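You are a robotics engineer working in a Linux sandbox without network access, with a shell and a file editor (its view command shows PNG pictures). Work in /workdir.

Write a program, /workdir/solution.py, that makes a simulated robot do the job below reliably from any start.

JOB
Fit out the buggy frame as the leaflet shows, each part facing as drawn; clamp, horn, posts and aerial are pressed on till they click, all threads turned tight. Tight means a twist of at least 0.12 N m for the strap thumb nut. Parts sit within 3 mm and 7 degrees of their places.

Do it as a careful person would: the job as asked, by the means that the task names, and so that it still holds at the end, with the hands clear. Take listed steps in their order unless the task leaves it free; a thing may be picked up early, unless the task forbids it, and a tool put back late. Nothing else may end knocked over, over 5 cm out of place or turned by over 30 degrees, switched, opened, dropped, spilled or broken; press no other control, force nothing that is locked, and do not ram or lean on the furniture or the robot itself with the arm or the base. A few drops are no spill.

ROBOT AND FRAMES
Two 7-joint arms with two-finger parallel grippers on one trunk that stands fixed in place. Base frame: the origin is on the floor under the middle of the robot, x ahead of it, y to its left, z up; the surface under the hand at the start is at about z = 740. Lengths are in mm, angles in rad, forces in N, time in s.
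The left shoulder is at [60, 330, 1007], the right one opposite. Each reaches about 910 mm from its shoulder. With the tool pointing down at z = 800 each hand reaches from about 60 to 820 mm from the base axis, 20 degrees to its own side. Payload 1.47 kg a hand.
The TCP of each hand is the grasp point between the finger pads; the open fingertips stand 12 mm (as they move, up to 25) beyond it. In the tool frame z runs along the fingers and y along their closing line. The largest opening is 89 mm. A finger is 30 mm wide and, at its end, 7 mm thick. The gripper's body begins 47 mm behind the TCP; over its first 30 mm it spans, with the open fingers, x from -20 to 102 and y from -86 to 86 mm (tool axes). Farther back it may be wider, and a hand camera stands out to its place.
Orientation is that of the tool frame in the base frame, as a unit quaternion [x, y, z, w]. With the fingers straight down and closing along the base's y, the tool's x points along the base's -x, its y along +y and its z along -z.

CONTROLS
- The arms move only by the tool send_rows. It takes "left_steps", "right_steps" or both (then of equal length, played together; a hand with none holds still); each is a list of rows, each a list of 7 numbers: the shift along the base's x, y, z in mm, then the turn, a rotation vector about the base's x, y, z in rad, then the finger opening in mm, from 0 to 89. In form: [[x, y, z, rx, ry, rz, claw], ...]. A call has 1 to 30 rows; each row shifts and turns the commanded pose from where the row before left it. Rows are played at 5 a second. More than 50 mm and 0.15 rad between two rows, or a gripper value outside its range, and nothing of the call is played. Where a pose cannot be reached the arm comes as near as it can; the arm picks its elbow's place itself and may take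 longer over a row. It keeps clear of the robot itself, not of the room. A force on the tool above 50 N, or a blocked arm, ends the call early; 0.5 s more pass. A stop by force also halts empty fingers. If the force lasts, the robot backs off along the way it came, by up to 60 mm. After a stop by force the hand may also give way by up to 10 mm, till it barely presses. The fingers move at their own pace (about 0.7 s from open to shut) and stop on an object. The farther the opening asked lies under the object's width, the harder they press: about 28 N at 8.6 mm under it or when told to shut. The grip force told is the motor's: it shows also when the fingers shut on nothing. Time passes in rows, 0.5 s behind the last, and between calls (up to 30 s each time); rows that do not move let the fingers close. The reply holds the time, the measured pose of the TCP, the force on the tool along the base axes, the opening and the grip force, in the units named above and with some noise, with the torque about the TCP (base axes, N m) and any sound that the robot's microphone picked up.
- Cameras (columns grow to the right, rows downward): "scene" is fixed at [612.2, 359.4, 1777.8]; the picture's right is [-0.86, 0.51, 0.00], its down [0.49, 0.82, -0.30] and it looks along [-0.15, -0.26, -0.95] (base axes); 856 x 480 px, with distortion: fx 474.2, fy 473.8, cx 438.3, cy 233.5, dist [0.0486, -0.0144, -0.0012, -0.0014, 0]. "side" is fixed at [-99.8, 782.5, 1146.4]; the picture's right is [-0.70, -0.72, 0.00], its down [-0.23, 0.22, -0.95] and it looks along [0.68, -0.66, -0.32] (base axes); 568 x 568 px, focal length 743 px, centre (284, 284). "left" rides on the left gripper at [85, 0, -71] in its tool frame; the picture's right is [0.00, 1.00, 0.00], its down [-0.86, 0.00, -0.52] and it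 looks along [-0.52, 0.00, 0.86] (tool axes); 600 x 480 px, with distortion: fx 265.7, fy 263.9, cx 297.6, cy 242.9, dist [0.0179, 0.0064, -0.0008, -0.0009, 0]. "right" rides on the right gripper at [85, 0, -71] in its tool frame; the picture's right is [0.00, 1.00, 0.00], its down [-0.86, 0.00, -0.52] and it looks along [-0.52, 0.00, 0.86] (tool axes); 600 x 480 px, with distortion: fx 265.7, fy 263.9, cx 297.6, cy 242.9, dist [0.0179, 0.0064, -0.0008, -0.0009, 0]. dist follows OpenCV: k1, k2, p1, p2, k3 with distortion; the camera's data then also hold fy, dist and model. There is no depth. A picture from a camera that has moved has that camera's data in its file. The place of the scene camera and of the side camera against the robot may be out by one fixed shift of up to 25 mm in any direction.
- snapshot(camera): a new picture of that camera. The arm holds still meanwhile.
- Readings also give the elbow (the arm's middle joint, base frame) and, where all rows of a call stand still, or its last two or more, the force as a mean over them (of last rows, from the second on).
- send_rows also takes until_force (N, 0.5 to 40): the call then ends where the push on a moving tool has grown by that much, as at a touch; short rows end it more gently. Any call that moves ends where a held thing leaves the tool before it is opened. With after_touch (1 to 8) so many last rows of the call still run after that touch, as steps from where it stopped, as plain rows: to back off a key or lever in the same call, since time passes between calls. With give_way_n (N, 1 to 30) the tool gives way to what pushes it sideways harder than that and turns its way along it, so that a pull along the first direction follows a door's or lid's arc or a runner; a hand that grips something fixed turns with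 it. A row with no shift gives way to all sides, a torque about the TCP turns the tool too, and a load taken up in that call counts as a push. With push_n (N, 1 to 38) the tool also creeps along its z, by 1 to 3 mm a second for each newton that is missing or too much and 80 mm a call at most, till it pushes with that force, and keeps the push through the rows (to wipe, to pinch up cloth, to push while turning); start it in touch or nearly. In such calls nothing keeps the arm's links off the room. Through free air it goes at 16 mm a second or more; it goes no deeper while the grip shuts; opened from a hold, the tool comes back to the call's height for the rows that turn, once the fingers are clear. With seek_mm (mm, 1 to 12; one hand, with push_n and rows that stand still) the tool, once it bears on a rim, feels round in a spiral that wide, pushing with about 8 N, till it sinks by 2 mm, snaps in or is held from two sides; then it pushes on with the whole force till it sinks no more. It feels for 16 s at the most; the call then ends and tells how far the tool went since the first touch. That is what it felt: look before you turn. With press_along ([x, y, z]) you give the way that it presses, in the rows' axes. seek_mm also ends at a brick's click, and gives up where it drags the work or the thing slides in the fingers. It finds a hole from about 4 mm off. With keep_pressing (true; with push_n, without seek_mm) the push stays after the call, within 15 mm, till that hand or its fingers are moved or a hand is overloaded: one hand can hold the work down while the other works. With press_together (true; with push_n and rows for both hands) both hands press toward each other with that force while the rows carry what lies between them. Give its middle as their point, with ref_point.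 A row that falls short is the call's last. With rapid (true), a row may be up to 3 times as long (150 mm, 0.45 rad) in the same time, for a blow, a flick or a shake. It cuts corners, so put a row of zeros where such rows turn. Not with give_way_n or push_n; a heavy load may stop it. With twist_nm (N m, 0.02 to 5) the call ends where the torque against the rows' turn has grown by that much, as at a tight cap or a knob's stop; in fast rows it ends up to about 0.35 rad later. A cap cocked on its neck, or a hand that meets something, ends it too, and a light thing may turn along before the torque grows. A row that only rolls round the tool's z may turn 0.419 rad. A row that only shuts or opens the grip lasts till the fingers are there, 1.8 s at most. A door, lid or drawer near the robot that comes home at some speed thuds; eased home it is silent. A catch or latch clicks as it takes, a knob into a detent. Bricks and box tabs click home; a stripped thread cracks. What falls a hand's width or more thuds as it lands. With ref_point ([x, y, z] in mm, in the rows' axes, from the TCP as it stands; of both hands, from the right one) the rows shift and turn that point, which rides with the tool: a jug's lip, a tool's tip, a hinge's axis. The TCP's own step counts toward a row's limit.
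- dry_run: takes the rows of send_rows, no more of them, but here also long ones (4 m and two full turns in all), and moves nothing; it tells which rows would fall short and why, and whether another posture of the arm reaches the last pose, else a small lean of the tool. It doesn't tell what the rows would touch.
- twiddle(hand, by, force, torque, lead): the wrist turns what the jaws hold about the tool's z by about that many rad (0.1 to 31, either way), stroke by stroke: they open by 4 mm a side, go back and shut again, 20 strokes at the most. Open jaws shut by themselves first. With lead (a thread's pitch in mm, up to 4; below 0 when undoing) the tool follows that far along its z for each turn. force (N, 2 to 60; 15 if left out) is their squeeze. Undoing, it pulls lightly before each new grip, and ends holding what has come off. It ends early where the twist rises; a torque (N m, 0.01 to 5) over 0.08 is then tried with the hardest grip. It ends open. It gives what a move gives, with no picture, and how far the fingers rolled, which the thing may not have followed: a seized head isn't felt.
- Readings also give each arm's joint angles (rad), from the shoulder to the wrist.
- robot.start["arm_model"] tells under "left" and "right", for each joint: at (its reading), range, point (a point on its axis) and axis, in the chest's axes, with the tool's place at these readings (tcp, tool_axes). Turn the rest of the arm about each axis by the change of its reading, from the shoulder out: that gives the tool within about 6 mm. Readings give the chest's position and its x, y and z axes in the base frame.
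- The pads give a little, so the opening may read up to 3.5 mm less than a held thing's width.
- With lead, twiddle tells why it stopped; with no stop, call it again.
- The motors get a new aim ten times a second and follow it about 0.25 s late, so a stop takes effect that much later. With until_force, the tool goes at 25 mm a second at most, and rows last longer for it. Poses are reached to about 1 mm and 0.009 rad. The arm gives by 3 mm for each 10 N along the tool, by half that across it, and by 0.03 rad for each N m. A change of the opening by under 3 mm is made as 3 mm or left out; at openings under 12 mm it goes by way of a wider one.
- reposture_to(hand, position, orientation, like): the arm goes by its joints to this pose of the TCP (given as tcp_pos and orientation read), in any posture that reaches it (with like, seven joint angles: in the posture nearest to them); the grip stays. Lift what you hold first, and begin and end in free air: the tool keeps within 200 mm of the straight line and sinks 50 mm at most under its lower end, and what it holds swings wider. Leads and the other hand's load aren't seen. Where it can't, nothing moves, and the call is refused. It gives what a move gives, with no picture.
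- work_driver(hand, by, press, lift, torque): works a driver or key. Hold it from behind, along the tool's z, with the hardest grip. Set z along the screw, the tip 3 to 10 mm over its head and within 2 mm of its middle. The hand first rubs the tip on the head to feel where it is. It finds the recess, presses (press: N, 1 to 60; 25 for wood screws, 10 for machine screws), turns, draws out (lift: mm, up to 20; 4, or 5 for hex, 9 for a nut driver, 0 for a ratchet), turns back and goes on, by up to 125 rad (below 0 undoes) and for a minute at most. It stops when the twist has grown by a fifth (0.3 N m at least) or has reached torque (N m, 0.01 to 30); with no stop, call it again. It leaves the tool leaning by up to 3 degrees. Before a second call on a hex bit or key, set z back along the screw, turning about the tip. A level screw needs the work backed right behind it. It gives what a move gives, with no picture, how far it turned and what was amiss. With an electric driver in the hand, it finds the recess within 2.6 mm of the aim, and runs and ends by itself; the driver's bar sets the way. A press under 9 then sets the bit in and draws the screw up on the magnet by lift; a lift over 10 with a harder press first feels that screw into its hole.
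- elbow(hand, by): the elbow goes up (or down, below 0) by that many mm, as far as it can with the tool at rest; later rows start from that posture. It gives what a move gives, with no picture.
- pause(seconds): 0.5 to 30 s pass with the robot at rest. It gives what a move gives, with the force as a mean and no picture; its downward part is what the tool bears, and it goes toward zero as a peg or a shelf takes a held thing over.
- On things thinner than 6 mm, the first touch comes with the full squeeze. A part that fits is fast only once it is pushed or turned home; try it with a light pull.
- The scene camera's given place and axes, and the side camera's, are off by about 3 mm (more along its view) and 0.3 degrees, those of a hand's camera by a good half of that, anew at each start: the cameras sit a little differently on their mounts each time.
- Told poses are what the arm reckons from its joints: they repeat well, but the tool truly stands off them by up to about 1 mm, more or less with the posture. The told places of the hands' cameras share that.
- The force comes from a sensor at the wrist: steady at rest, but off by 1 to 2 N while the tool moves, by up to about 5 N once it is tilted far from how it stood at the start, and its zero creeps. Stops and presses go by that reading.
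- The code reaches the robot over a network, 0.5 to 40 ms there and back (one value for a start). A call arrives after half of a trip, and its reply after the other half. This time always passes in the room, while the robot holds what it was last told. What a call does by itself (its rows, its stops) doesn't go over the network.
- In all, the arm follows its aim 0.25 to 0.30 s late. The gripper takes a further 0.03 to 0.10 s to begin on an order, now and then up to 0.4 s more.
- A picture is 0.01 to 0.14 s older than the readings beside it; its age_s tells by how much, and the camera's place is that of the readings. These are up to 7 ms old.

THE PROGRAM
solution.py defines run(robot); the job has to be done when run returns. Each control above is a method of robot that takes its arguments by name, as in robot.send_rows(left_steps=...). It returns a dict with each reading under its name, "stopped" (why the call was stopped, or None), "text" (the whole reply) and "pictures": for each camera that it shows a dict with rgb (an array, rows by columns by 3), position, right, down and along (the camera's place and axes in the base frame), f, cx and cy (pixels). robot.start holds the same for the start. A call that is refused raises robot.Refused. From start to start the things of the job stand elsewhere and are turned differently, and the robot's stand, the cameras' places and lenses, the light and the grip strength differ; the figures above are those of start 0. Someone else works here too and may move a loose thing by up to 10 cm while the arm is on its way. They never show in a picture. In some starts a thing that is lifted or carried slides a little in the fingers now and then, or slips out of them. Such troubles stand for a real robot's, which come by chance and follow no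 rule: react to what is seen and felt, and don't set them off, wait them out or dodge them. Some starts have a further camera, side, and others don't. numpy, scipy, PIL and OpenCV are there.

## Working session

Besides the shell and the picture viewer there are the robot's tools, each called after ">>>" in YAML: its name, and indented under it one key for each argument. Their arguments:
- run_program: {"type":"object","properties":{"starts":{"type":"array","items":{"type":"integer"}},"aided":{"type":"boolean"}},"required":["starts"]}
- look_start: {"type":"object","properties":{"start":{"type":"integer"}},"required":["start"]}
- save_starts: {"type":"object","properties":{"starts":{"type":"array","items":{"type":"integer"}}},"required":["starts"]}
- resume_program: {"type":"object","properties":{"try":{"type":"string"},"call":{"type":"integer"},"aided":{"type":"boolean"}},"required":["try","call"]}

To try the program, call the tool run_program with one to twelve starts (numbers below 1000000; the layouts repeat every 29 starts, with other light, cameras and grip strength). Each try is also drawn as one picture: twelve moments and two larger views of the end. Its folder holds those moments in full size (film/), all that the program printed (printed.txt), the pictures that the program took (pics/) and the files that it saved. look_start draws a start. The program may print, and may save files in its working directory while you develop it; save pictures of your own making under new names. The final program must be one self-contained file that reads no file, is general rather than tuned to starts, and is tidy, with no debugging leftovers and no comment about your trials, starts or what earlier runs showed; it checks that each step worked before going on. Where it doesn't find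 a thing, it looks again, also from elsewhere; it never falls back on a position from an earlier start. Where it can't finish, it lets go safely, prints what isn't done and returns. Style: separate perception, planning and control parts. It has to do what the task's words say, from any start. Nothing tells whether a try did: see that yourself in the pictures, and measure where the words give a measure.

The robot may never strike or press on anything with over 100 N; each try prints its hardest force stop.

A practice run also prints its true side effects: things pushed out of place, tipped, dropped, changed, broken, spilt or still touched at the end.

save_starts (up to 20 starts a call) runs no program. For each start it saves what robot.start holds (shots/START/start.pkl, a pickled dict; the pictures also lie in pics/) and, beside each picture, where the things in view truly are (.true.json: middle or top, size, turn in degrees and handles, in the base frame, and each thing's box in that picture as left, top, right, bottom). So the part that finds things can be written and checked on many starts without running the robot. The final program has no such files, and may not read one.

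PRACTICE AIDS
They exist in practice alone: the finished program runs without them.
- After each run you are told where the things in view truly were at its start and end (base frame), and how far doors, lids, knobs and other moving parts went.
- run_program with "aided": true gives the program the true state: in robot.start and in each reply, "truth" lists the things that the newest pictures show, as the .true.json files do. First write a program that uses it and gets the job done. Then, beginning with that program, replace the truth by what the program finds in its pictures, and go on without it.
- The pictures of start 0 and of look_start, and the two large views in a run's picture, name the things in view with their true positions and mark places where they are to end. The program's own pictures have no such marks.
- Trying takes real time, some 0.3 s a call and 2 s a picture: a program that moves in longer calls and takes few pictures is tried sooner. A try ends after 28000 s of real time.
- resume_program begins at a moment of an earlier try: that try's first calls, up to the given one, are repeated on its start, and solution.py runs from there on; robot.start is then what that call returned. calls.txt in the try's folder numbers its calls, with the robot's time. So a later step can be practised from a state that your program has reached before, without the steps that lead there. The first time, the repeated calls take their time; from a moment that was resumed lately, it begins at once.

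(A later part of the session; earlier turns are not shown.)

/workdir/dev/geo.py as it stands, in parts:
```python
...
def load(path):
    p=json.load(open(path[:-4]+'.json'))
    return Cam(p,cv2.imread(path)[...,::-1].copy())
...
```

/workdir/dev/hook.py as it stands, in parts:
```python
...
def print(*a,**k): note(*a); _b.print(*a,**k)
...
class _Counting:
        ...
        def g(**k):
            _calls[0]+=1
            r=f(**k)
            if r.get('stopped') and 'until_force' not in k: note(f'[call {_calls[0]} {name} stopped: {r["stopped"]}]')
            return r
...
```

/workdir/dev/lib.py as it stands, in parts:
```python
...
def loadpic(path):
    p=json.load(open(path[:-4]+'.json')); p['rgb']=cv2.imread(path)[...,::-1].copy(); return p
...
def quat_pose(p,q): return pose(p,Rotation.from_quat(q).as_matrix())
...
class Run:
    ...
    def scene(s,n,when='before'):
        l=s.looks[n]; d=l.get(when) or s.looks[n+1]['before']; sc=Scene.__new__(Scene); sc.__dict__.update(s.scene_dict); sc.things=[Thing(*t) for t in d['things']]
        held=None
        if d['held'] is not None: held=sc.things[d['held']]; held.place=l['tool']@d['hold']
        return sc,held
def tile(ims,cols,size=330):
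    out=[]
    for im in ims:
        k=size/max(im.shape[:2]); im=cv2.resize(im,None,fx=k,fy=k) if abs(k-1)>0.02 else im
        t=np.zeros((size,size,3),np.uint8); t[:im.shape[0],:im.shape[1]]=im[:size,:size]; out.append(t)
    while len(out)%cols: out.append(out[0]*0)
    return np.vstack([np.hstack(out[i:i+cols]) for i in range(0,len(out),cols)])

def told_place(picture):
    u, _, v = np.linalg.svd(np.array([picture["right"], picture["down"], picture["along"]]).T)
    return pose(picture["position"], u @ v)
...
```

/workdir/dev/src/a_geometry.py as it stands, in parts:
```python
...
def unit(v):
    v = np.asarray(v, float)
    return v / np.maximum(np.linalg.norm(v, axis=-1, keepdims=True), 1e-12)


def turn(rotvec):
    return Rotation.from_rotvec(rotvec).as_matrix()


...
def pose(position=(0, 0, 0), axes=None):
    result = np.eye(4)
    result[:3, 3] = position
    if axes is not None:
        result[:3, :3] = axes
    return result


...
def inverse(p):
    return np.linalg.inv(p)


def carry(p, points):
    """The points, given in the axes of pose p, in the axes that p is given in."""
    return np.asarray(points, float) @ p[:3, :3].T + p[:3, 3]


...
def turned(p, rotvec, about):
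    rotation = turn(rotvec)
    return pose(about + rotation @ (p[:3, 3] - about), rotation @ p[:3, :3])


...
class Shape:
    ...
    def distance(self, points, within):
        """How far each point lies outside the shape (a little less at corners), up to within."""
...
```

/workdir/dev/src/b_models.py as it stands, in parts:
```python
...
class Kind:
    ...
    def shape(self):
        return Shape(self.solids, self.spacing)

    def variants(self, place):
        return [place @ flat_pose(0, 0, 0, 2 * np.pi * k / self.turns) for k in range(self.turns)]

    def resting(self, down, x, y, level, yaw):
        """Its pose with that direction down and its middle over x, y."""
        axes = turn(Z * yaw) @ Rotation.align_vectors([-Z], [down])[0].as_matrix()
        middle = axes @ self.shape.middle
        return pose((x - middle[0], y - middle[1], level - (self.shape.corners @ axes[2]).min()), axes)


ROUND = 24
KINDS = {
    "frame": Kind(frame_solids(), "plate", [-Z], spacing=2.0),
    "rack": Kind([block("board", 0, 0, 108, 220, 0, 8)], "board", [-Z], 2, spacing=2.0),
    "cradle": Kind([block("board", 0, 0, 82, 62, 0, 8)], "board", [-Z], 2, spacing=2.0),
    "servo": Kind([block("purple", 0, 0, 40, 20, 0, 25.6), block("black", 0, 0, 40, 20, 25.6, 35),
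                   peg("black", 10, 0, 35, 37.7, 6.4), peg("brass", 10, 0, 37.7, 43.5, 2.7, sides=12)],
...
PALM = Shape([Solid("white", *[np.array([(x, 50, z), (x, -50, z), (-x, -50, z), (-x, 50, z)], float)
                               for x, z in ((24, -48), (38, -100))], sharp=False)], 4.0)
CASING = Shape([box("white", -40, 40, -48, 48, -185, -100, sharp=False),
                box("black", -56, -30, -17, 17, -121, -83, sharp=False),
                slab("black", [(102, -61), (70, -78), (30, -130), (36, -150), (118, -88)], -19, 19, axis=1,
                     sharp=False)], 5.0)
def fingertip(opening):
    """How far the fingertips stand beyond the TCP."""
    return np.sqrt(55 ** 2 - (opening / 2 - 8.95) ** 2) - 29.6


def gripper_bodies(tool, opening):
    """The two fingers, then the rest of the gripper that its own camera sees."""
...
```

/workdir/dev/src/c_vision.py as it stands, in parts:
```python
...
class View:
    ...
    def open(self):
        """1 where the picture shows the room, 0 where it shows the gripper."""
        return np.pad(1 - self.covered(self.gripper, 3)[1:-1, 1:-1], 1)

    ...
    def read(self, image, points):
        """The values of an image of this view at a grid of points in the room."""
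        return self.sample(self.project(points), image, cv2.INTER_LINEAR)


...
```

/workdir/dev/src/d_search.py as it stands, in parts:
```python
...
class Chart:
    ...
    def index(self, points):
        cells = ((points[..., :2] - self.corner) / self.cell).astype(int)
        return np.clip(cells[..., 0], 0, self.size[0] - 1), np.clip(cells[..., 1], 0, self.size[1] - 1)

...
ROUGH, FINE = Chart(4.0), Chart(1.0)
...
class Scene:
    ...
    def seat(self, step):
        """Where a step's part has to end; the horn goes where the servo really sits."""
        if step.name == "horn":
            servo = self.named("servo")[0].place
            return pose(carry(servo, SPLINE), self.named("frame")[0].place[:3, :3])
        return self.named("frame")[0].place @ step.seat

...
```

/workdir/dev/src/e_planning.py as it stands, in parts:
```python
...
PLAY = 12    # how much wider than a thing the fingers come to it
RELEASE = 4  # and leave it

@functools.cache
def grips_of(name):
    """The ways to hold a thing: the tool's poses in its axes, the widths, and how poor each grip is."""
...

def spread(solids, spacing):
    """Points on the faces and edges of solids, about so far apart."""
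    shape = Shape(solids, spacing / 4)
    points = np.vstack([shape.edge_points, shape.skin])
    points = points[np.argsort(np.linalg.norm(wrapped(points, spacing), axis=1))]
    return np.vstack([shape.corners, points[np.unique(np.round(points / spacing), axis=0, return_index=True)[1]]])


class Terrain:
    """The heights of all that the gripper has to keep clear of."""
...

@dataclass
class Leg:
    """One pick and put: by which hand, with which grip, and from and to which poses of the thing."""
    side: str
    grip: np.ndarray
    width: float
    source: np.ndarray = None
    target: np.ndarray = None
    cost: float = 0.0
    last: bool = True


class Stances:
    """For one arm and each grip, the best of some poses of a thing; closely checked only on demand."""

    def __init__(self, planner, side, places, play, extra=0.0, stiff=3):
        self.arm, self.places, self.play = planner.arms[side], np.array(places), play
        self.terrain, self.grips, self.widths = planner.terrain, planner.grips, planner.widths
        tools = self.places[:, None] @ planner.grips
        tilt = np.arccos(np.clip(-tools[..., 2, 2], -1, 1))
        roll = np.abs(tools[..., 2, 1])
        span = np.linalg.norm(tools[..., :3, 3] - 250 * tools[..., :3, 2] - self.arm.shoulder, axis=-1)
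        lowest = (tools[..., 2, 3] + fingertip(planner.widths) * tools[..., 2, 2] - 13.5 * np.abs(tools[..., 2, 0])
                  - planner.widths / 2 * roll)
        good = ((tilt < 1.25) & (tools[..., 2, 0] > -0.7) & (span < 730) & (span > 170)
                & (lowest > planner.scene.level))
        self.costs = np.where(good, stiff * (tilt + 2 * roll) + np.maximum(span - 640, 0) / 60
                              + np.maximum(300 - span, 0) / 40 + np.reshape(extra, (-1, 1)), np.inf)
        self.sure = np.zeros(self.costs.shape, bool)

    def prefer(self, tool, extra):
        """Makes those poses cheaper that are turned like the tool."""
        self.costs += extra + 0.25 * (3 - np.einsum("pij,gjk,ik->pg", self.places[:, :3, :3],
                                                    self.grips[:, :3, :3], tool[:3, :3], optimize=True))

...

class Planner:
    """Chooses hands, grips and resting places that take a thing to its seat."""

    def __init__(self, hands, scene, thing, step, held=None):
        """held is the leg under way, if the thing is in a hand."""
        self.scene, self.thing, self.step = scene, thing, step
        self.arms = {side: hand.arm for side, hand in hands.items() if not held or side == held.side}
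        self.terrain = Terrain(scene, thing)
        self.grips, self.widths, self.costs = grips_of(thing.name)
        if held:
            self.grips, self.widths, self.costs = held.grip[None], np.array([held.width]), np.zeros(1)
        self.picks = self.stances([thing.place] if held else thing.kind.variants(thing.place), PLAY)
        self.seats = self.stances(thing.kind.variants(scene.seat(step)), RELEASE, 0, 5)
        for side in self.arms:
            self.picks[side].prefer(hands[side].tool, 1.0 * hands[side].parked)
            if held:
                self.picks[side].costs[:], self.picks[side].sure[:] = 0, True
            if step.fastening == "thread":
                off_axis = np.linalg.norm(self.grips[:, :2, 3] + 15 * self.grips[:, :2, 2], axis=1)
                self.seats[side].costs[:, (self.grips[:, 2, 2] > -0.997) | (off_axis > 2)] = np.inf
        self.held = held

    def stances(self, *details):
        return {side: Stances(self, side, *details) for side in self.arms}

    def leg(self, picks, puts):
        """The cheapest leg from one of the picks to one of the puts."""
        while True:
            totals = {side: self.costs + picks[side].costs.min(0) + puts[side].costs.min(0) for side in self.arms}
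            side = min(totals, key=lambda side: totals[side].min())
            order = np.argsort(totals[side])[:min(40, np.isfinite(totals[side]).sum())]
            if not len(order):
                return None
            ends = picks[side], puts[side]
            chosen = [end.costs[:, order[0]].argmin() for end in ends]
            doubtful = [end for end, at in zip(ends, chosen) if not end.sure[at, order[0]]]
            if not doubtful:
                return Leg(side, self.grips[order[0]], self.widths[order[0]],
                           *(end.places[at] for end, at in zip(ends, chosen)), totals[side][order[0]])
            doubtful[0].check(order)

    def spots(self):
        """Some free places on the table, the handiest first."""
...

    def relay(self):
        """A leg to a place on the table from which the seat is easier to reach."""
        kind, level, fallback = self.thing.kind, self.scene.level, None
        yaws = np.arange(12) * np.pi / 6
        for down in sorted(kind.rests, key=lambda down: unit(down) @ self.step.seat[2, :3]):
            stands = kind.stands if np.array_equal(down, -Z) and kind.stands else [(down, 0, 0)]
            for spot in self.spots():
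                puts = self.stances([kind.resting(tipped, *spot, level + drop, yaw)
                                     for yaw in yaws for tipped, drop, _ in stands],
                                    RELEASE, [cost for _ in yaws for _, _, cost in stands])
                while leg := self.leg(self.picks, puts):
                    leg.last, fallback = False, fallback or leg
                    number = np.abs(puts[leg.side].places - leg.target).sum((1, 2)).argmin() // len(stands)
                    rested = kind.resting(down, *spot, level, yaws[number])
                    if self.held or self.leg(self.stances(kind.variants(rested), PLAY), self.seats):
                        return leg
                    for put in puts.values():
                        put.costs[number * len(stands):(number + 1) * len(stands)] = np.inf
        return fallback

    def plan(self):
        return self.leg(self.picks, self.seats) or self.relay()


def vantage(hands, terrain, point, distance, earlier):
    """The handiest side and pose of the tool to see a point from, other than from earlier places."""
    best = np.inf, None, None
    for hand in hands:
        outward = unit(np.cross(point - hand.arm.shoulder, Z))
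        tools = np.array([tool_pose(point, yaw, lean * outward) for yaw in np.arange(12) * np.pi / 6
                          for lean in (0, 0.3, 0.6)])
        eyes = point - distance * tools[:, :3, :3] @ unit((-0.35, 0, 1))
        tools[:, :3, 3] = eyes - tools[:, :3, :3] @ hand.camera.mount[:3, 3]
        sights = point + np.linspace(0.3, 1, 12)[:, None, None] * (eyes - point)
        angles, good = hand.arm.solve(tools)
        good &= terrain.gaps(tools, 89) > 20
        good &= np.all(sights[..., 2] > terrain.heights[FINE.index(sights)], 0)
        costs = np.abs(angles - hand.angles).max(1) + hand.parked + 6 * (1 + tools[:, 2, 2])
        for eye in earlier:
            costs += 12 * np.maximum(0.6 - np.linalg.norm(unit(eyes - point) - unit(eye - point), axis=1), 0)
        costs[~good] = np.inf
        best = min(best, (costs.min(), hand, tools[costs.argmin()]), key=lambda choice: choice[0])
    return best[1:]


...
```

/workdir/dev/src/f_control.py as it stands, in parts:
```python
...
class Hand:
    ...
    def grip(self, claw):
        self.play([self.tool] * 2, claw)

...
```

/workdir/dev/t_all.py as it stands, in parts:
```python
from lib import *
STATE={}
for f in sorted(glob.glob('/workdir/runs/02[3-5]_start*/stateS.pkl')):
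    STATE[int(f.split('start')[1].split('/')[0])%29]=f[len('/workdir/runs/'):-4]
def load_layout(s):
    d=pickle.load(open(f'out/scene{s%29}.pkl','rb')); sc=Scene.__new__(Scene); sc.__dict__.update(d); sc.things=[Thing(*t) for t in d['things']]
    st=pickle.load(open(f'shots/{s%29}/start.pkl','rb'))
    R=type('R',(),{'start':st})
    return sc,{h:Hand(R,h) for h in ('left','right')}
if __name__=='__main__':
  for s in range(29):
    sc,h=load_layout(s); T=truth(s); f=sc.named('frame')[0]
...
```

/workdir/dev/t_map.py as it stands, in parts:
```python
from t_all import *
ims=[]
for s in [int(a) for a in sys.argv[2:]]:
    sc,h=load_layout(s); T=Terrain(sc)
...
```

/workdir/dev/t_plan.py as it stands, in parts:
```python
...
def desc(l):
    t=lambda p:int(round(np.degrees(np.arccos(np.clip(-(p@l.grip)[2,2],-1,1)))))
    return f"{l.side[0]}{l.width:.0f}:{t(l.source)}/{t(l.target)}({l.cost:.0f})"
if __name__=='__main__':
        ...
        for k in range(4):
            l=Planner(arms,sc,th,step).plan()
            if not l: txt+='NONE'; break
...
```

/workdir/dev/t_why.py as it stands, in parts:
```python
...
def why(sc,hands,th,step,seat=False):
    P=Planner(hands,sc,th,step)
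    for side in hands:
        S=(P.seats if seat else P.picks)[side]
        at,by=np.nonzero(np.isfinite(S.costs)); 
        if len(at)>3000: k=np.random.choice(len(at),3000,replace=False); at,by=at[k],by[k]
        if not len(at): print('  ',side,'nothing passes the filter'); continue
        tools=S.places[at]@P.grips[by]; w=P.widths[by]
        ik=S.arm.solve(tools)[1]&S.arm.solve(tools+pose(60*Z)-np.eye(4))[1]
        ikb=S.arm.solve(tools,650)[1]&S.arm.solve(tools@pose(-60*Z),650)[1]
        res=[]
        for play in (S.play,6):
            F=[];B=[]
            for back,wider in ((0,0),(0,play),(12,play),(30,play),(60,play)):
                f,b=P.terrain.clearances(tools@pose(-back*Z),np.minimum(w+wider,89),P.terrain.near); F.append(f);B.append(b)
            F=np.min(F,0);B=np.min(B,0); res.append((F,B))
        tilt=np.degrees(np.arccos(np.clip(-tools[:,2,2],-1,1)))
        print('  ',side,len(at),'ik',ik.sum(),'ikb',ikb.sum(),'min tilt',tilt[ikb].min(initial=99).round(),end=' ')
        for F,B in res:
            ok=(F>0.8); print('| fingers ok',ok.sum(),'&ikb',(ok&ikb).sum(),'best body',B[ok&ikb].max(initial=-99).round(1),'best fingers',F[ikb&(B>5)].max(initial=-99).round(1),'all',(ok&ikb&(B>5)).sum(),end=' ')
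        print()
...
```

```bash
cd /workdir; python3 - <<'E'
p='/workdir/dev/t_why.py'; s=open(p).read()
s=s.replace("for play in (S.play,6):","for play,H in ((S.play,(P.terrain.near,P.terrain.wide)),(6,(P.terrain.heights,P.terrain.middling))):").replace("np.minimum(w+wider,89),P.terrain.near)","np.minimum(w+wider,89),*H)")
s=s.replace("        print()\n","""        print()
        F,B=res[1]; cand=np.flatnonzero(ikb&(F>0.3))
        for c in cand[np.argsort(-B[cand])][:3]:
            best=None
            for back in (0,12,30,60):
                pts=carry(tools[c]@pose(-back*Z),Terrain.BODY); g=pts[:,2]-P.terrain.middling[FINE.index(pts)]; k=g.argmin()
                if best is None or g[k]<best[0]: best=(g[k].round(1),back,Terrain.BODY[k].round(),pts[k].round())
            print('     w',w[c],'tilt',tilt[c].round(),'ik',ik[c],'z',tools[c][:3,2].round(2),'x',tools[c][:3,0].round(2),'B',B[c].round(1),best)
""")
open(p,'w').write(s)
E
export OMP_NUM_THREADS=1 OPENBLAS_NUM_THREADS=1; ulimit -v 1800000; timeout 300 python3 dev/t_why.py 7:5 15:5 16:6 8:1 24:11; python3 dev/t_map.py x 7 15 8 16
```

```text
7 horn [ 877. -267.  745.] [ 0.99  0.15 -0.  ] unsettled False
   left nothing passes the filter
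   right 40 ik 21 ikb 27 min tilt 31.0 | fingers ok 18 &ikb 18 best body -3.1 best fingers -99.0 all 0 | fingers ok 17 &ikb 17 best body -3.1 best fingers -99.0 all 0 
     w 13.8 tilt 41.0 ik True z [ 0.57 -0.33 -0.75] x [ 0.65 -0.38  0.66] B -3.1 (np.float64(-3.1), 0, array([-56.,   2., -85.]), array([ 779., -212.,  797.]))
     w 13.8 tilt 41.0 ik True z [ 0.57 -0.33 -0.75] x [ 0.65 -0.38  0.66] B -4.2 (np.float64(-4.2), 0, array([-56.,   2., -85.]), array([ 780., -212.,  796.]))
     w 13.8 tilt 41.0 ik True z [ 0.57 -0.33 -0.75] x [ 0.65 -0.38  0.66] B -4.4 (np.float64(-4.4), 0, array([-56.,   2., -85.]), array([ 778., -211.,  796.]))
15 horn [ 761. -255.  745.] [ 0.99  0.15 -0.  ] unsettled False
   left 15 ik 0 ikb 0 min tilt 99.0 | fingers ok 0 &ikb 0 best body -99.0 best fingers -99.0 all 0 | fingers ok 0 &ikb 0 best body -99.0 best fingers -99.0 all 0 
   right 130 ik 94 ikb 111 min tilt 0.0 | fingers ok 80 &ikb 77 best body -99.0 best fingers -99.0 all 0 | fingers ok 82 &ikb 79 best body -81.1 best fingers -99.0 all 0 
     w 13.8 tilt 1.0 ik True z [ 0.01 -0.02 -1.  ] x [-0.49  0.87 -0.02] B -81.1 (np.float64(-81.1), 0, array([ 30.,  48., -72.]), array([ 781., -190.,  839.]))
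     w 13.8 tilt 1.0 ik True z [ 0.01 -0.02 -1.  ] x [-0.49  0.87 -0.02] B -82.6 (np.float64(-82.6), 0, array([ 30.,  48., -72.]), array([ 781., -190.,  837.]))
     w 13.8 tilt 1.0 ik True z [ 0.01 -0.02 -1.  ] x [-0.49  0.87 -0.02] B -94.0 (np.float64(-94.0), 0, array([ 25.,  50., -59.]), array([ 784., -191.,  826.]))
16 clamp [796. 234. 748.] [-1.  0.  0.] unsettled False
   left 30 ik 2 ikb 2 min tilt 10.0 | fingers ok 24 &ikb 2 best body -94.0 best fingers -99.0 all 0 | fingers ok 24 &ikb 2 best body -78.5 best fingers -99.0 all 0 
     w 8.1 tilt 10.0 ik True z [ 0.17 -0.03 -0.98] x [ 0.97 -0.17  0.17] B -78.5 (np.float64(-78.5), 0, array([ 22.,  48., -48.]), array([795., 167., 819.]))
     w 8.1 tilt 10.0 ik True z [ 0.17 -0.03 -0.98] x [ 0.97 -0.17  0.17] B -78.5 (np.float64(-78.5), 0, array([ 22.,  48., -48.]), array([795., 167., 819.]))
   right nothing passes the filter
8 receiver [822.  99. 749.] [0. 0. 1.] unsettled False
   left 322 ik 108 ikb 168 min tilt 20.0 | fingers ok 306 &ikb 164 best body -54.6 best fingers -99.0 all 0 | fingers ok 306 &ikb 164 best body -26.3 best fingers -99.0 all 0 
     w 30 tilt 30.0 ik True z [ 0.5   0.02 -0.87] x [-0.87 -0.04 -0.5 ] B -26.3 (np.float64(-3.4), 0, array([-24., -50., -48.]), array([802.,  48., 822.]))
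     w 30 tilt 30.0 ik True z [ 0.5   0.02 -0.87] x [0.87 0.04 0.5 ] B -26.3 (np.float64(-3.4), 0, array([ 24.,  50., -48.]), array([802.,  48., 822.]))
     w 30 tilt 30.0 ik True z [ 0.5   0.02 -0.87] x [-0.87 -0.04 -0.5 ] B -26.3 (np.float64(-3.4), 0, array([-24., -50., -48.]), array([802.,  48., 822.]))
   right 110 ik 0 ikb 48 min tilt 60.0 | fingers ok 98 &ikb 44 best body -41.2 best fingers -99.0 all 0 | fingers ok 98 &ikb 44 best body -16.4 best fingers -99.0 all 0 
     w 30 tilt 60.0 ik False z [ 0.87  0.04 -0.5 ] x [0.5  0.02 0.87] B -16.4 (np.float64(18.2), 0, array([ -40.,   48., -100.]), array([702.,  46., 786.]))
     w 30 tilt 60.0 ik False z [ 0.87  0.04 -0.5 ] x [0.5  0.02 0.87] B -16.4 (np.float64(18.2), 0, array([ -40.,   48., -100.]), array([702.,  46., 786.]))
     w 30 tilt 70.0 ik False z [ 0.94  0.04 -0.34] x [0.34 0.01 0.94] B -18.0 (np.float64(1.4), 0, array([ -40.,   48., -100.]), array([701.,  46., 769.]))
24 nut [ 881. -227.  746.] [-0.  0.  1.] unsettled False
   left nothing passes the filter
   right 456 ik 148 ikb 244 min tilt 30.0 | fingers ok 254 &ikb 150 best body 15.0 best fingers 3.0 all 4 | fingers ok 266 &ikb 158 best body 29.1 best fingers 3.0 all 10 
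     w 21.8 tilt 30.0 ik False z [ 0.48  0.13 -0.87] x [0.84 0.22 0.5 ] B 29.1 (np.float64(29.1), 0, array([-56., -17., -83.]), array([ 789., -233.,  815.]))
     w 21.8 tilt 30.0 ik False z [ 0.48  0.13 -0.87] x [0.84 0.22 0.5 ] B 29.1 (np.float64(29.1), 0, array([-56., -17., -83.]), array([ 789., -233.,  815.]))
     w 21.8 tilt 30.0 ik False z [ 0.48  0.13 -0.87] x [0.84 0.22 0.5 ] B 28.1 (np.float64(28.1), 0, array([-56., -17., -83.]), array([ 787., -234.,  814.]))Traceback (most recent call last):
  File "/workdir/dev/t_map.py", line 6, in <module>
    im=np.dstack([np.clip((unk-740)*1.+80*(unk>740),0,255),bare,np.clip((T.known-740)*3+100*(T.known>740),0,255)]).astype(np.uint8)[::-1,::-1]
                                                                         ^^^^^^^
AttributeError: 'Terrain' object has no attribute 'known'
```

View /workdir/out/m1.png

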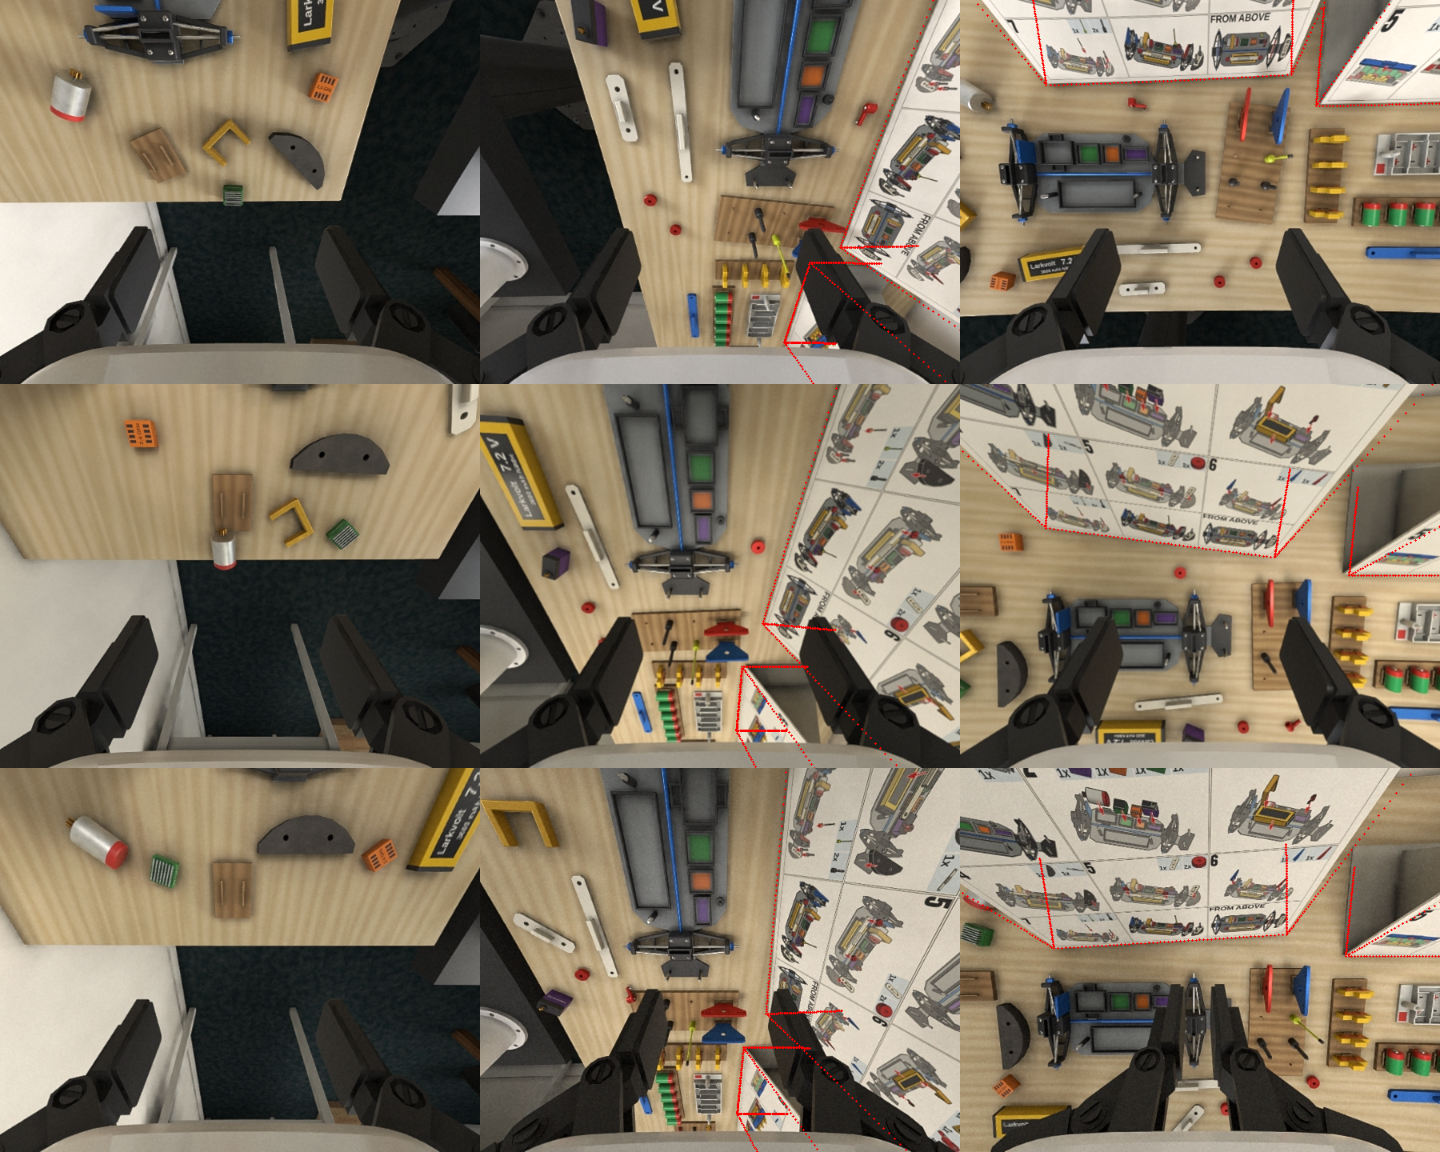

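```bash
cd /workdir; python3 - <<'E'
p='dev/src/e_planning.py'; s=open(p).read()
a=s.index("@functools.cache\ndef grips_of"); b=s.index("def spread(solids, spacing):")
s=s[:a]+'''def pinch_grips(shape, point, line, width, ways, cost):
    """The grips at one pinch with the fingers pointing these ways: (tool's pose, width, how poor it is)."""
    skin = shape.skin[::len(shape.skin) // 400 + 1]
    for along, side in itertools.product(ways, (1, -1)):
        axes = np.array([np.cross(side * line, along), side * line, along]).T
        local = (skin - point) @ axes
        wide = local[np.abs(local[:, 1]) > width / 2 + 0.8]
        for depth, offset in itertools.product((4.5, 6, 7.5, 11), (0, 6, -6, 9, -9, 11, -11)):
            tcp = np.array([offset, 0, depth - fingertip(width)])
            if np.any((np.abs(wide[:, 0] - offset) < 17.5) & (wide[:, 2] < depth + 1.5)):
                continue
            behind = local[local[:, 2] < tcp[2] - 40] - tcp
            if min(part.distance(behind, 6).min(initial=6) for part in (PALM, CASING)) >= 6:
                shallow = max(8 - min(depth - 1.8, 14.4 - abs(offset)), 0)
                yield pose(point + axes @ tcp, axes), width, cost + 0.5 * shallow + 0.05 * abs(offset) - 0.02 * depth


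@functools.cache
def square_grips(name):
    """The grips, in a thing's axes, whose pads lie square on it."""
    kind, grips = KINDS[name], []
    for number, (point, line, width) in enumerate(kind.pinches):
        line = unit(line)
        ways = turn(np.outer(np.radians(np.arange(0, 360, 10)), line)) @ (-Z if abs(line[2]) < 0.9 else X)
        grips += pinch_grips(kind.shape, point, line, width, ways, number)
    return grips


def skew_grips(thing):
    """Grips that close level but askew on a thing as it lies: good for fetching it, not for seating it."""
    kind, up, grips = thing.kind, thing.place[2, :3], []
    for point, square, _ in kind.pinches:
        if abs(unit(square) @ up) > 0.3:
            continue
        skews = np.arange(-90, 90, 7.5) if kind.turns == ROUND and abs(up[2]) > 0.9 else np.arange(-45, 46, 7.5)
        for skew in np.radians(skews):
            across = turn(up * skew) @ unit(np.cross(up, square))
            line, offsets = np.cross(across, up), kind.shape.skin - point
            extent = offsets[np.abs(offsets @ across) < 20] @ line
            ways = turn(np.outer(np.radians(np.arange(-60, 61, 5)), line)) @ -up
            grips += pinch_grips(kind.shape, point + line * (extent.max() + extent.min()) / 2, line,
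                                 np.ptp(extent), ways, 3 * abs(skew))
    return [grip for grip in grips if grip[1] < 80]


'''+s[b:]
a=s.index("@dataclass\nclass Leg:"); b=s.index("class Stances:")
s=s[:a]+'''@dataclass
class Leg:
    """One pick and put: by which hand, with which grip, and from and to which poses of the thing."""
    side: str
    grip: np.ndarray
    width: float
    source: np.ndarray
    target: np.ndarray
    cost: float
    square: bool
    last: bool = True


'''+s[b:]
s=s.replace('''        self.sure = np.zeros(self.costs.shape, bool)
''','''        self.sure = np.zeros(self.costs.shape, bool)
        for failed in planner.shunned:
            off = np.abs(tools - failed)
            self.costs += 3 * ((off[..., :3, 3].max(-1) < 30) & (off[..., :3, :3].max((-1, -2)) < 0.25))
''')
a=s.index("class Planner:"); b=s.index("    def leg(self, picks, puts):")
s=s[:a]+'''class Planner:
    """Chooses hands, grips and resting places that take a thing to its seat."""

    def __init__(self, hands, scene, thing, step, shunned=(), square=True):
        """shunned are poses of the tool that went wrong before; square tells which grips to use."""
        self.scene, self.thing, self.step, self.shunned, self.square = scene, thing, step, shunned, square
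        self.holder = next((hand for hand in hands.values() if hand.thing is thing), None)
        self.arms = {side: hand.arm for side, hand in hands.items() if self.holder in (None, hand)}
        self.terrain = Terrain(scene, thing)
        if self.holder:
            grips = [(inverse(self.holder.hold), self.holder.width, 0.0)]
        else:
            grips = square_grips(thing.name) if square else skew_grips(thing) or square_grips(thing.name)
        self.grips, self.widths, self.costs = map(np.array, zip(*grips))
        sources = thing.kind.variants(thing.place) if square and not self.holder else [thing.place]
        self.picks = self.stances(sources, PLAY)
        for side, picks in self.picks.items():
            picks.prefer(hands[side].tool, 1.0 * hands[side].parked)
            if self.holder:
                picks.costs[:], picks.sure[:] = 0, True

    def stances(self, *details):
        return {side: Stances(self, side, *details) for side in self.arms}

    @functools.cached_property
    def seats(self):
        """The stances at the seat; a nut has to be held on the tool's axis to be turned."""
        seats = self.stances(self.thing.kind.variants(self.scene.seat(self.step)), RELEASE, 0, 5)
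        if self.step.fastening == "thread":
            off_axis = np.linalg.norm(self.grips[:, :2, 3] + 15 * self.grips[:, :2, 2], axis=1)
            for stances in seats.values():
                stances.costs[:, (self.grips[:, 2, 2] > -0.997) | (off_axis > 2)] = np.inf
        return seats

'''+s[b:]
s=s.replace('''                return Leg(side, self.grips[order[0]], self.widths[order[0]],
                           *(end.places[at] for end, at in zip(ends, chosen)), totals[side][order[0]])''','''                source, target = (end.places[at] for end, at in zip(ends, chosen))
                return Leg(side, self.grips[order[0]], self.widths[order[0]], source, target,
                           totals[side][order[0]], self.square)''')
a=s.index("    def relay(self):"); b=s.index("def vantage(")
s=s[:a]+'''    def relay(self):
        """A leg to a place on the table from which the seat is easier to reach."""
        kind, level, fallback = self.thing.kind, self.scene.level, None
        yaws = np.arange(12) * np.pi / 6
        for down in sorted(kind.rests, key=lambda down: unit(down) @ self.step.seat[2, :3]):
            stands = kind.stands if np.array_equal(down, -Z) and kind.stands else [(down, 0, 0)]
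            for spot in self.spots():
                puts = self.stances([kind.resting(tipped, *spot, level + drop, yaw)
                                     for yaw in yaws for tipped, drop, _ in stands],
                                    RELEASE, [cost for _ in yaws for _, _, cost in stands])
                while leg := self.leg(self.picks, puts):
                    leg.last, fallback = False, fallback or leg
                    if self.holder:
                        return leg
                    number = np.abs(puts[leg.side].places - leg.target).sum((1, 2)).argmin() // len(stands)
                    rested = kind.resting(down, *spot, level, yaws[number])
                    if onward := self.leg(self.stances(kind.variants(rested), PLAY), self.seats):
                        leg.cost += onward.cost
                        return leg
                    for put in puts.values():
                        put.costs[number * len(stands):(number + 1) * len(stands)] = np.inf
        if fallback:
            fallback.cost = np.inf
        return fallback

    def fetch(self):
        """A leg that brings the thing to a handy place on the table, with the same side down."""
        kind = self.thing.kind
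        down = min(kind.rests, key=lambda down: unit(down) @ self.thing.place[2, :3])
        for spot in self.spots():
            puts = [kind.resting(down, *spot, self.scene.level, yaw) for yaw in np.arange(8) * np.pi / 4]
            if leg := self.leg(self.picks, self.stances(puts, RELEASE)):
                leg.last = False
                return leg
        return None

    def plan(self):
        """The next leg: straight to the seat, unless that is awkward and a stop on the way makes it easy."""
        if not self.square:
            return self.fetch()
        direct = self.leg(self.picks, self.seats)
        if direct and (direct.cost < 13 or self.holder):
            return direct
        relay = self.relay()
        return direct if direct and (not relay or direct.cost < relay.cost + 2) else relay


'''+s[b:]
open(p,'w').write(s)
p='dev/t_plan.py'; s=open(p).read()
s=s.replace("l=Planner(arms,sc,th,step).plan()","l=Planner(arms,sc,th,step).plan() or Planner(arms,sc,th,step,square=False).plan()").replace('''({l.cost:.0f})"''','''({l.cost:.0f})"+"*"*(not l.square)''')
open(p,'w').write(s)
E
sed -i 's/T.known-740/FINE.heights(sc.bodies(),740.)-740/; s/T.known>740/FINE.heights(sc.bodies(),740.)>740/' dev/t_map.py
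export OMP_NUM_THREADS=1 OPENBLAS_NUM_THREADS=1; ulimit -v 1800000; /usr/bin/env time -v true 2>/dev/null; timeout 300 python3 dev/t_plan.py x 7 15 8 > out/p0.txt 2>&1 & timeout 300 python3 dev/t_plan.py x 16 24 6 10 13 > out/p1.txt 2>&1; wait; sort -n out/p0.txt out/p1.txt
```

```text
6 3 motor MISSING | horn r32:0/67(13)r14:0/0(2) | clamp l60:20/70(8)l60:0/0(0)
7 6 horn NONE | clamp l60:60/30(9) | tall stay r5:10/10(1)l5:0/0(0)
8 4 receiver l36:30/30(6)*r30:0/0(1) | horn r32:60/30(11) | clamp l60:0/0(11)l60:50/40(9)
10 2 horn r32:50/40(20) | clamp l60:50/40(10) | buffer l41:10/10(10)
13 3 horn l32:0/67(12)r14:0/0(1) | clamp l60:40/50(10)
15 5 horn NONE | clamp r60:20/70(7)l60:0/0(-0)
16 7 horn r14:1/1(20)r32:0/67(12)r14:0/0(1) | clamp l66:25/25(7)*l60:50/40(9)
24 5 motor l36:20/20(7)l36:0/0(2) | horn r32:60/30(12) | clamp l60:60/30(9) | buffer l41:0/0(2)r41:0/0(2) | nut r22:35/35(9)*l22:0/0(1)
```

```bash
cd /workdir; sed -i "s/P=Planner(hands,sc,th,step)/P=Planner(hands,sc,th,step,square=not os.environ.get('SKEW'))/; s/if len(at)>3000: k=np.random.choice(len(at),3000/if len(at)>6000: k=np.random.choice(len(at),6000/" dev/t_why.py; export OMP_NUM_THREADS=1 OPENBLAS_NUM_THREADS=1; ulimit -v 2800000; SKEW=1 timeout 300 python3 dev/t_why.py 7:5 15:5 | cut -c1-260; python3 dev/t_map.py x 7 15
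```

```text
7 horn [ 877. -267.  745.] [ 0.99  0.15 -0.  ] unsettled False
   left nothing passes the filter
   right 563 ik 224 ikb 300 min tilt 25.0 | fingers ok 218 &ikb 131 best body -2.3 best fingers -99.0 all 0 | fingers ok 237 &ikb 138 best body 3.8 best fingers -99.0 all 0 
     w 15.355628706918916 tilt 45.0 ik False z [ 0.5  -0.5  -0.71] x [ 0.5  -0.5   0.71] B 3.8 (np.float64(3.8), 0, array([-34.,  26., -85.]), array([ 787., -215.,  804.]))
     w 15.355628706918916 tilt 45.0 ik False z [ 0.5  -0.5  -0.71] x [ 0.5  -0.5   0.71] B 2.1 (np.float64(2.1), 0, array([-36.,  11., -83.]), array([ 798., -204.,  802.]))
     w 15.355628706918916 tilt 45.0 ik False z [ 0.5  -0.5  -0.71] x [ 0.5  -0.5   0.71] B 1.0 (np.float64(1.0), 0, array([-36.,  11., -83.]), array([ 799., -205.,  801.]))
15 horn [ 761. -255.  745.] [ 0.99  0.15 -0.  ] unsettled False
   left 102 ik 0 ikb 0 min tilt 99.0 | fingers ok 21 &ikb 0 best body -99.0 best fingers -99.0 all 0 | fingers ok 28 &ikb 0 best body -99.0 best fingers -99.0 all 0 
   right 3574 ik 2520 ikb 2868 min tilt 0.0 | fingers ok 2765 &ikb 2252 best body -65.1 best fingers -99.0 all 0 | fingers ok 2831 &ikb 2300 best body -50.5 best fingers -99.0 all 0 
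     w 19.945769689553174 tilt 10.0 ik True z [ 0.1  -0.14 -0.98] x [-0.59  0.79 -0.17] B -50.5 (np.float64(-50.5), 12, array([ 30.,  48., -72.]), array([ 772., -190.,  847.]))
     w 30.078311607814825 tilt 55.0 ik True z [ 0.75 -0.32 -0.57] x [ 0.53 -0.22  0.82] B -51.3 (np.float64(-25.5), 12, array([-56., -17., -83.]), array([ 651., -189.,  775.]))
     w 16.0641076288436 tilt 0.0 ik True z [-0. -0. -1.] x [-0.12  0.99  0.  ] B -51.6 (np.float64(-51.6), 0, array([102.,  19., -61.]), array([ 764., -134.,  829.]))
```

View /workdir/out/m1.png

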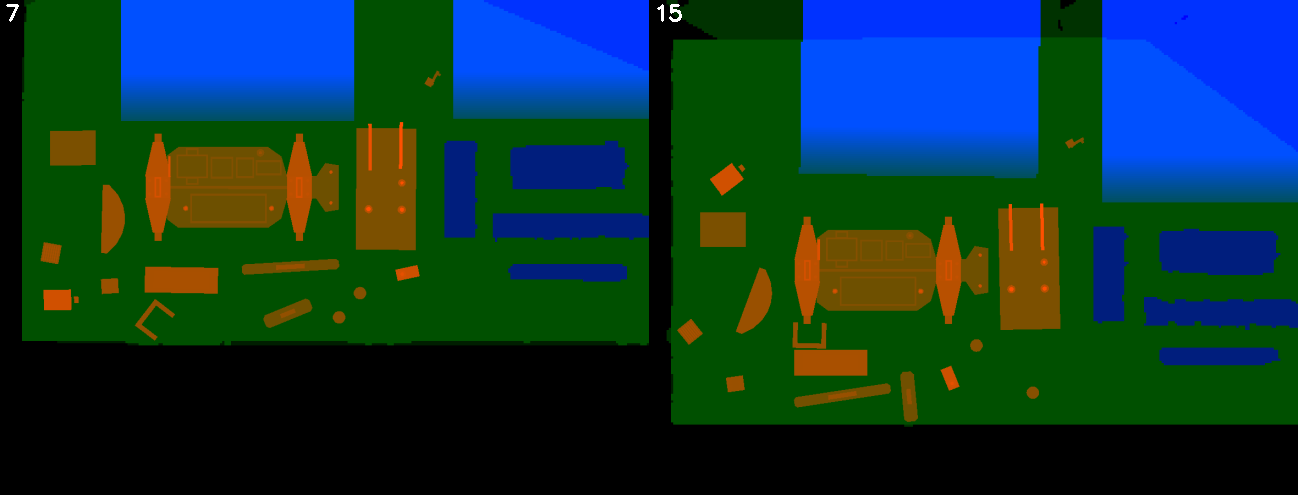

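```bash
cd /workdir; python3 - <<'E'
import sys; sys.path.insert(0,'dev')
from t_leaf import *
# overlay of the gripper model on a side-camera picture, to check its outer size
r=glob.glob('/workdir/shots/*/pics/000_side.png'); ims=[]
for f in sorted(r)[:40]:
    s=int(f.split('/')[3]); st=pickle.load(open(f'shots/{s}/start.pkl','rb')); p=loadpic(f)
    P=told_place(p)
    for side in ('left','right'):
        T=quat_pose(st[side+'_tcp_pos'],st[side+'_orientation'])
        def pr(X_): l=(X_-P[:3,3])@P[:3,:3]; return l[:,:2]/l[:,2:]*p['f']+(p['cx'],p['cy'])
        c=pr(carry(T,[[0,0,-70]]))[0]; d=np.linalg.norm(T[:3,3]-P[:3,3])
        if not(100<c[0]<468 and 130<c[1]<440) or d>750: continue
        k=3; im=cv2.resize(p['rgb'][...,::-1],None,fx=k,fy=k,interpolation=cv2.INTER_CUBIC); im=(255*(im/255)**0.6).astype(np.uint8)
        for sh,pl in gripper_bodies(T,88.8)+[(CASING,T)]:
            for so in sh.solids:
                h=cv2.convexHull(((pr(carry(pl,np.vstack([so.bottom,so.top])))+0.5)*k).astype(np.int32)); cv2.polylines(im,[h],True,(0,0,255),1)
        R=int(150*743/d*k); x,y=(c*k).astype(int); im=cv2.copyMakeBorder(im,R,R,R,R,0)[y:y+2*R,x:x+2*R]; ims.append(im); print(s,side,round(d),(T[:3,:3].T@unit(P[:3,3]-T[:3,3])).round(2))
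cv2.imwrite('out/m1.png',tile(ims[:6],3,520))
E
```

```text
Traceback (most recent call last):
  File "<stdin>", line 18, in <module>
  File "/workdir/dev/lib.py", line 62, in tile
    return np.vstack([np.hstack(out[i:i+cols]) for i in range(0,len(out),cols)])
           ~~~~~~~~~^^^^^^^^^^^^^^^^^^^^^^^^^^^^^^^^^^^^^^^^^^^^^^^^^^^^^^^^^^^^
ValueError: need at least one array to concatenate
```

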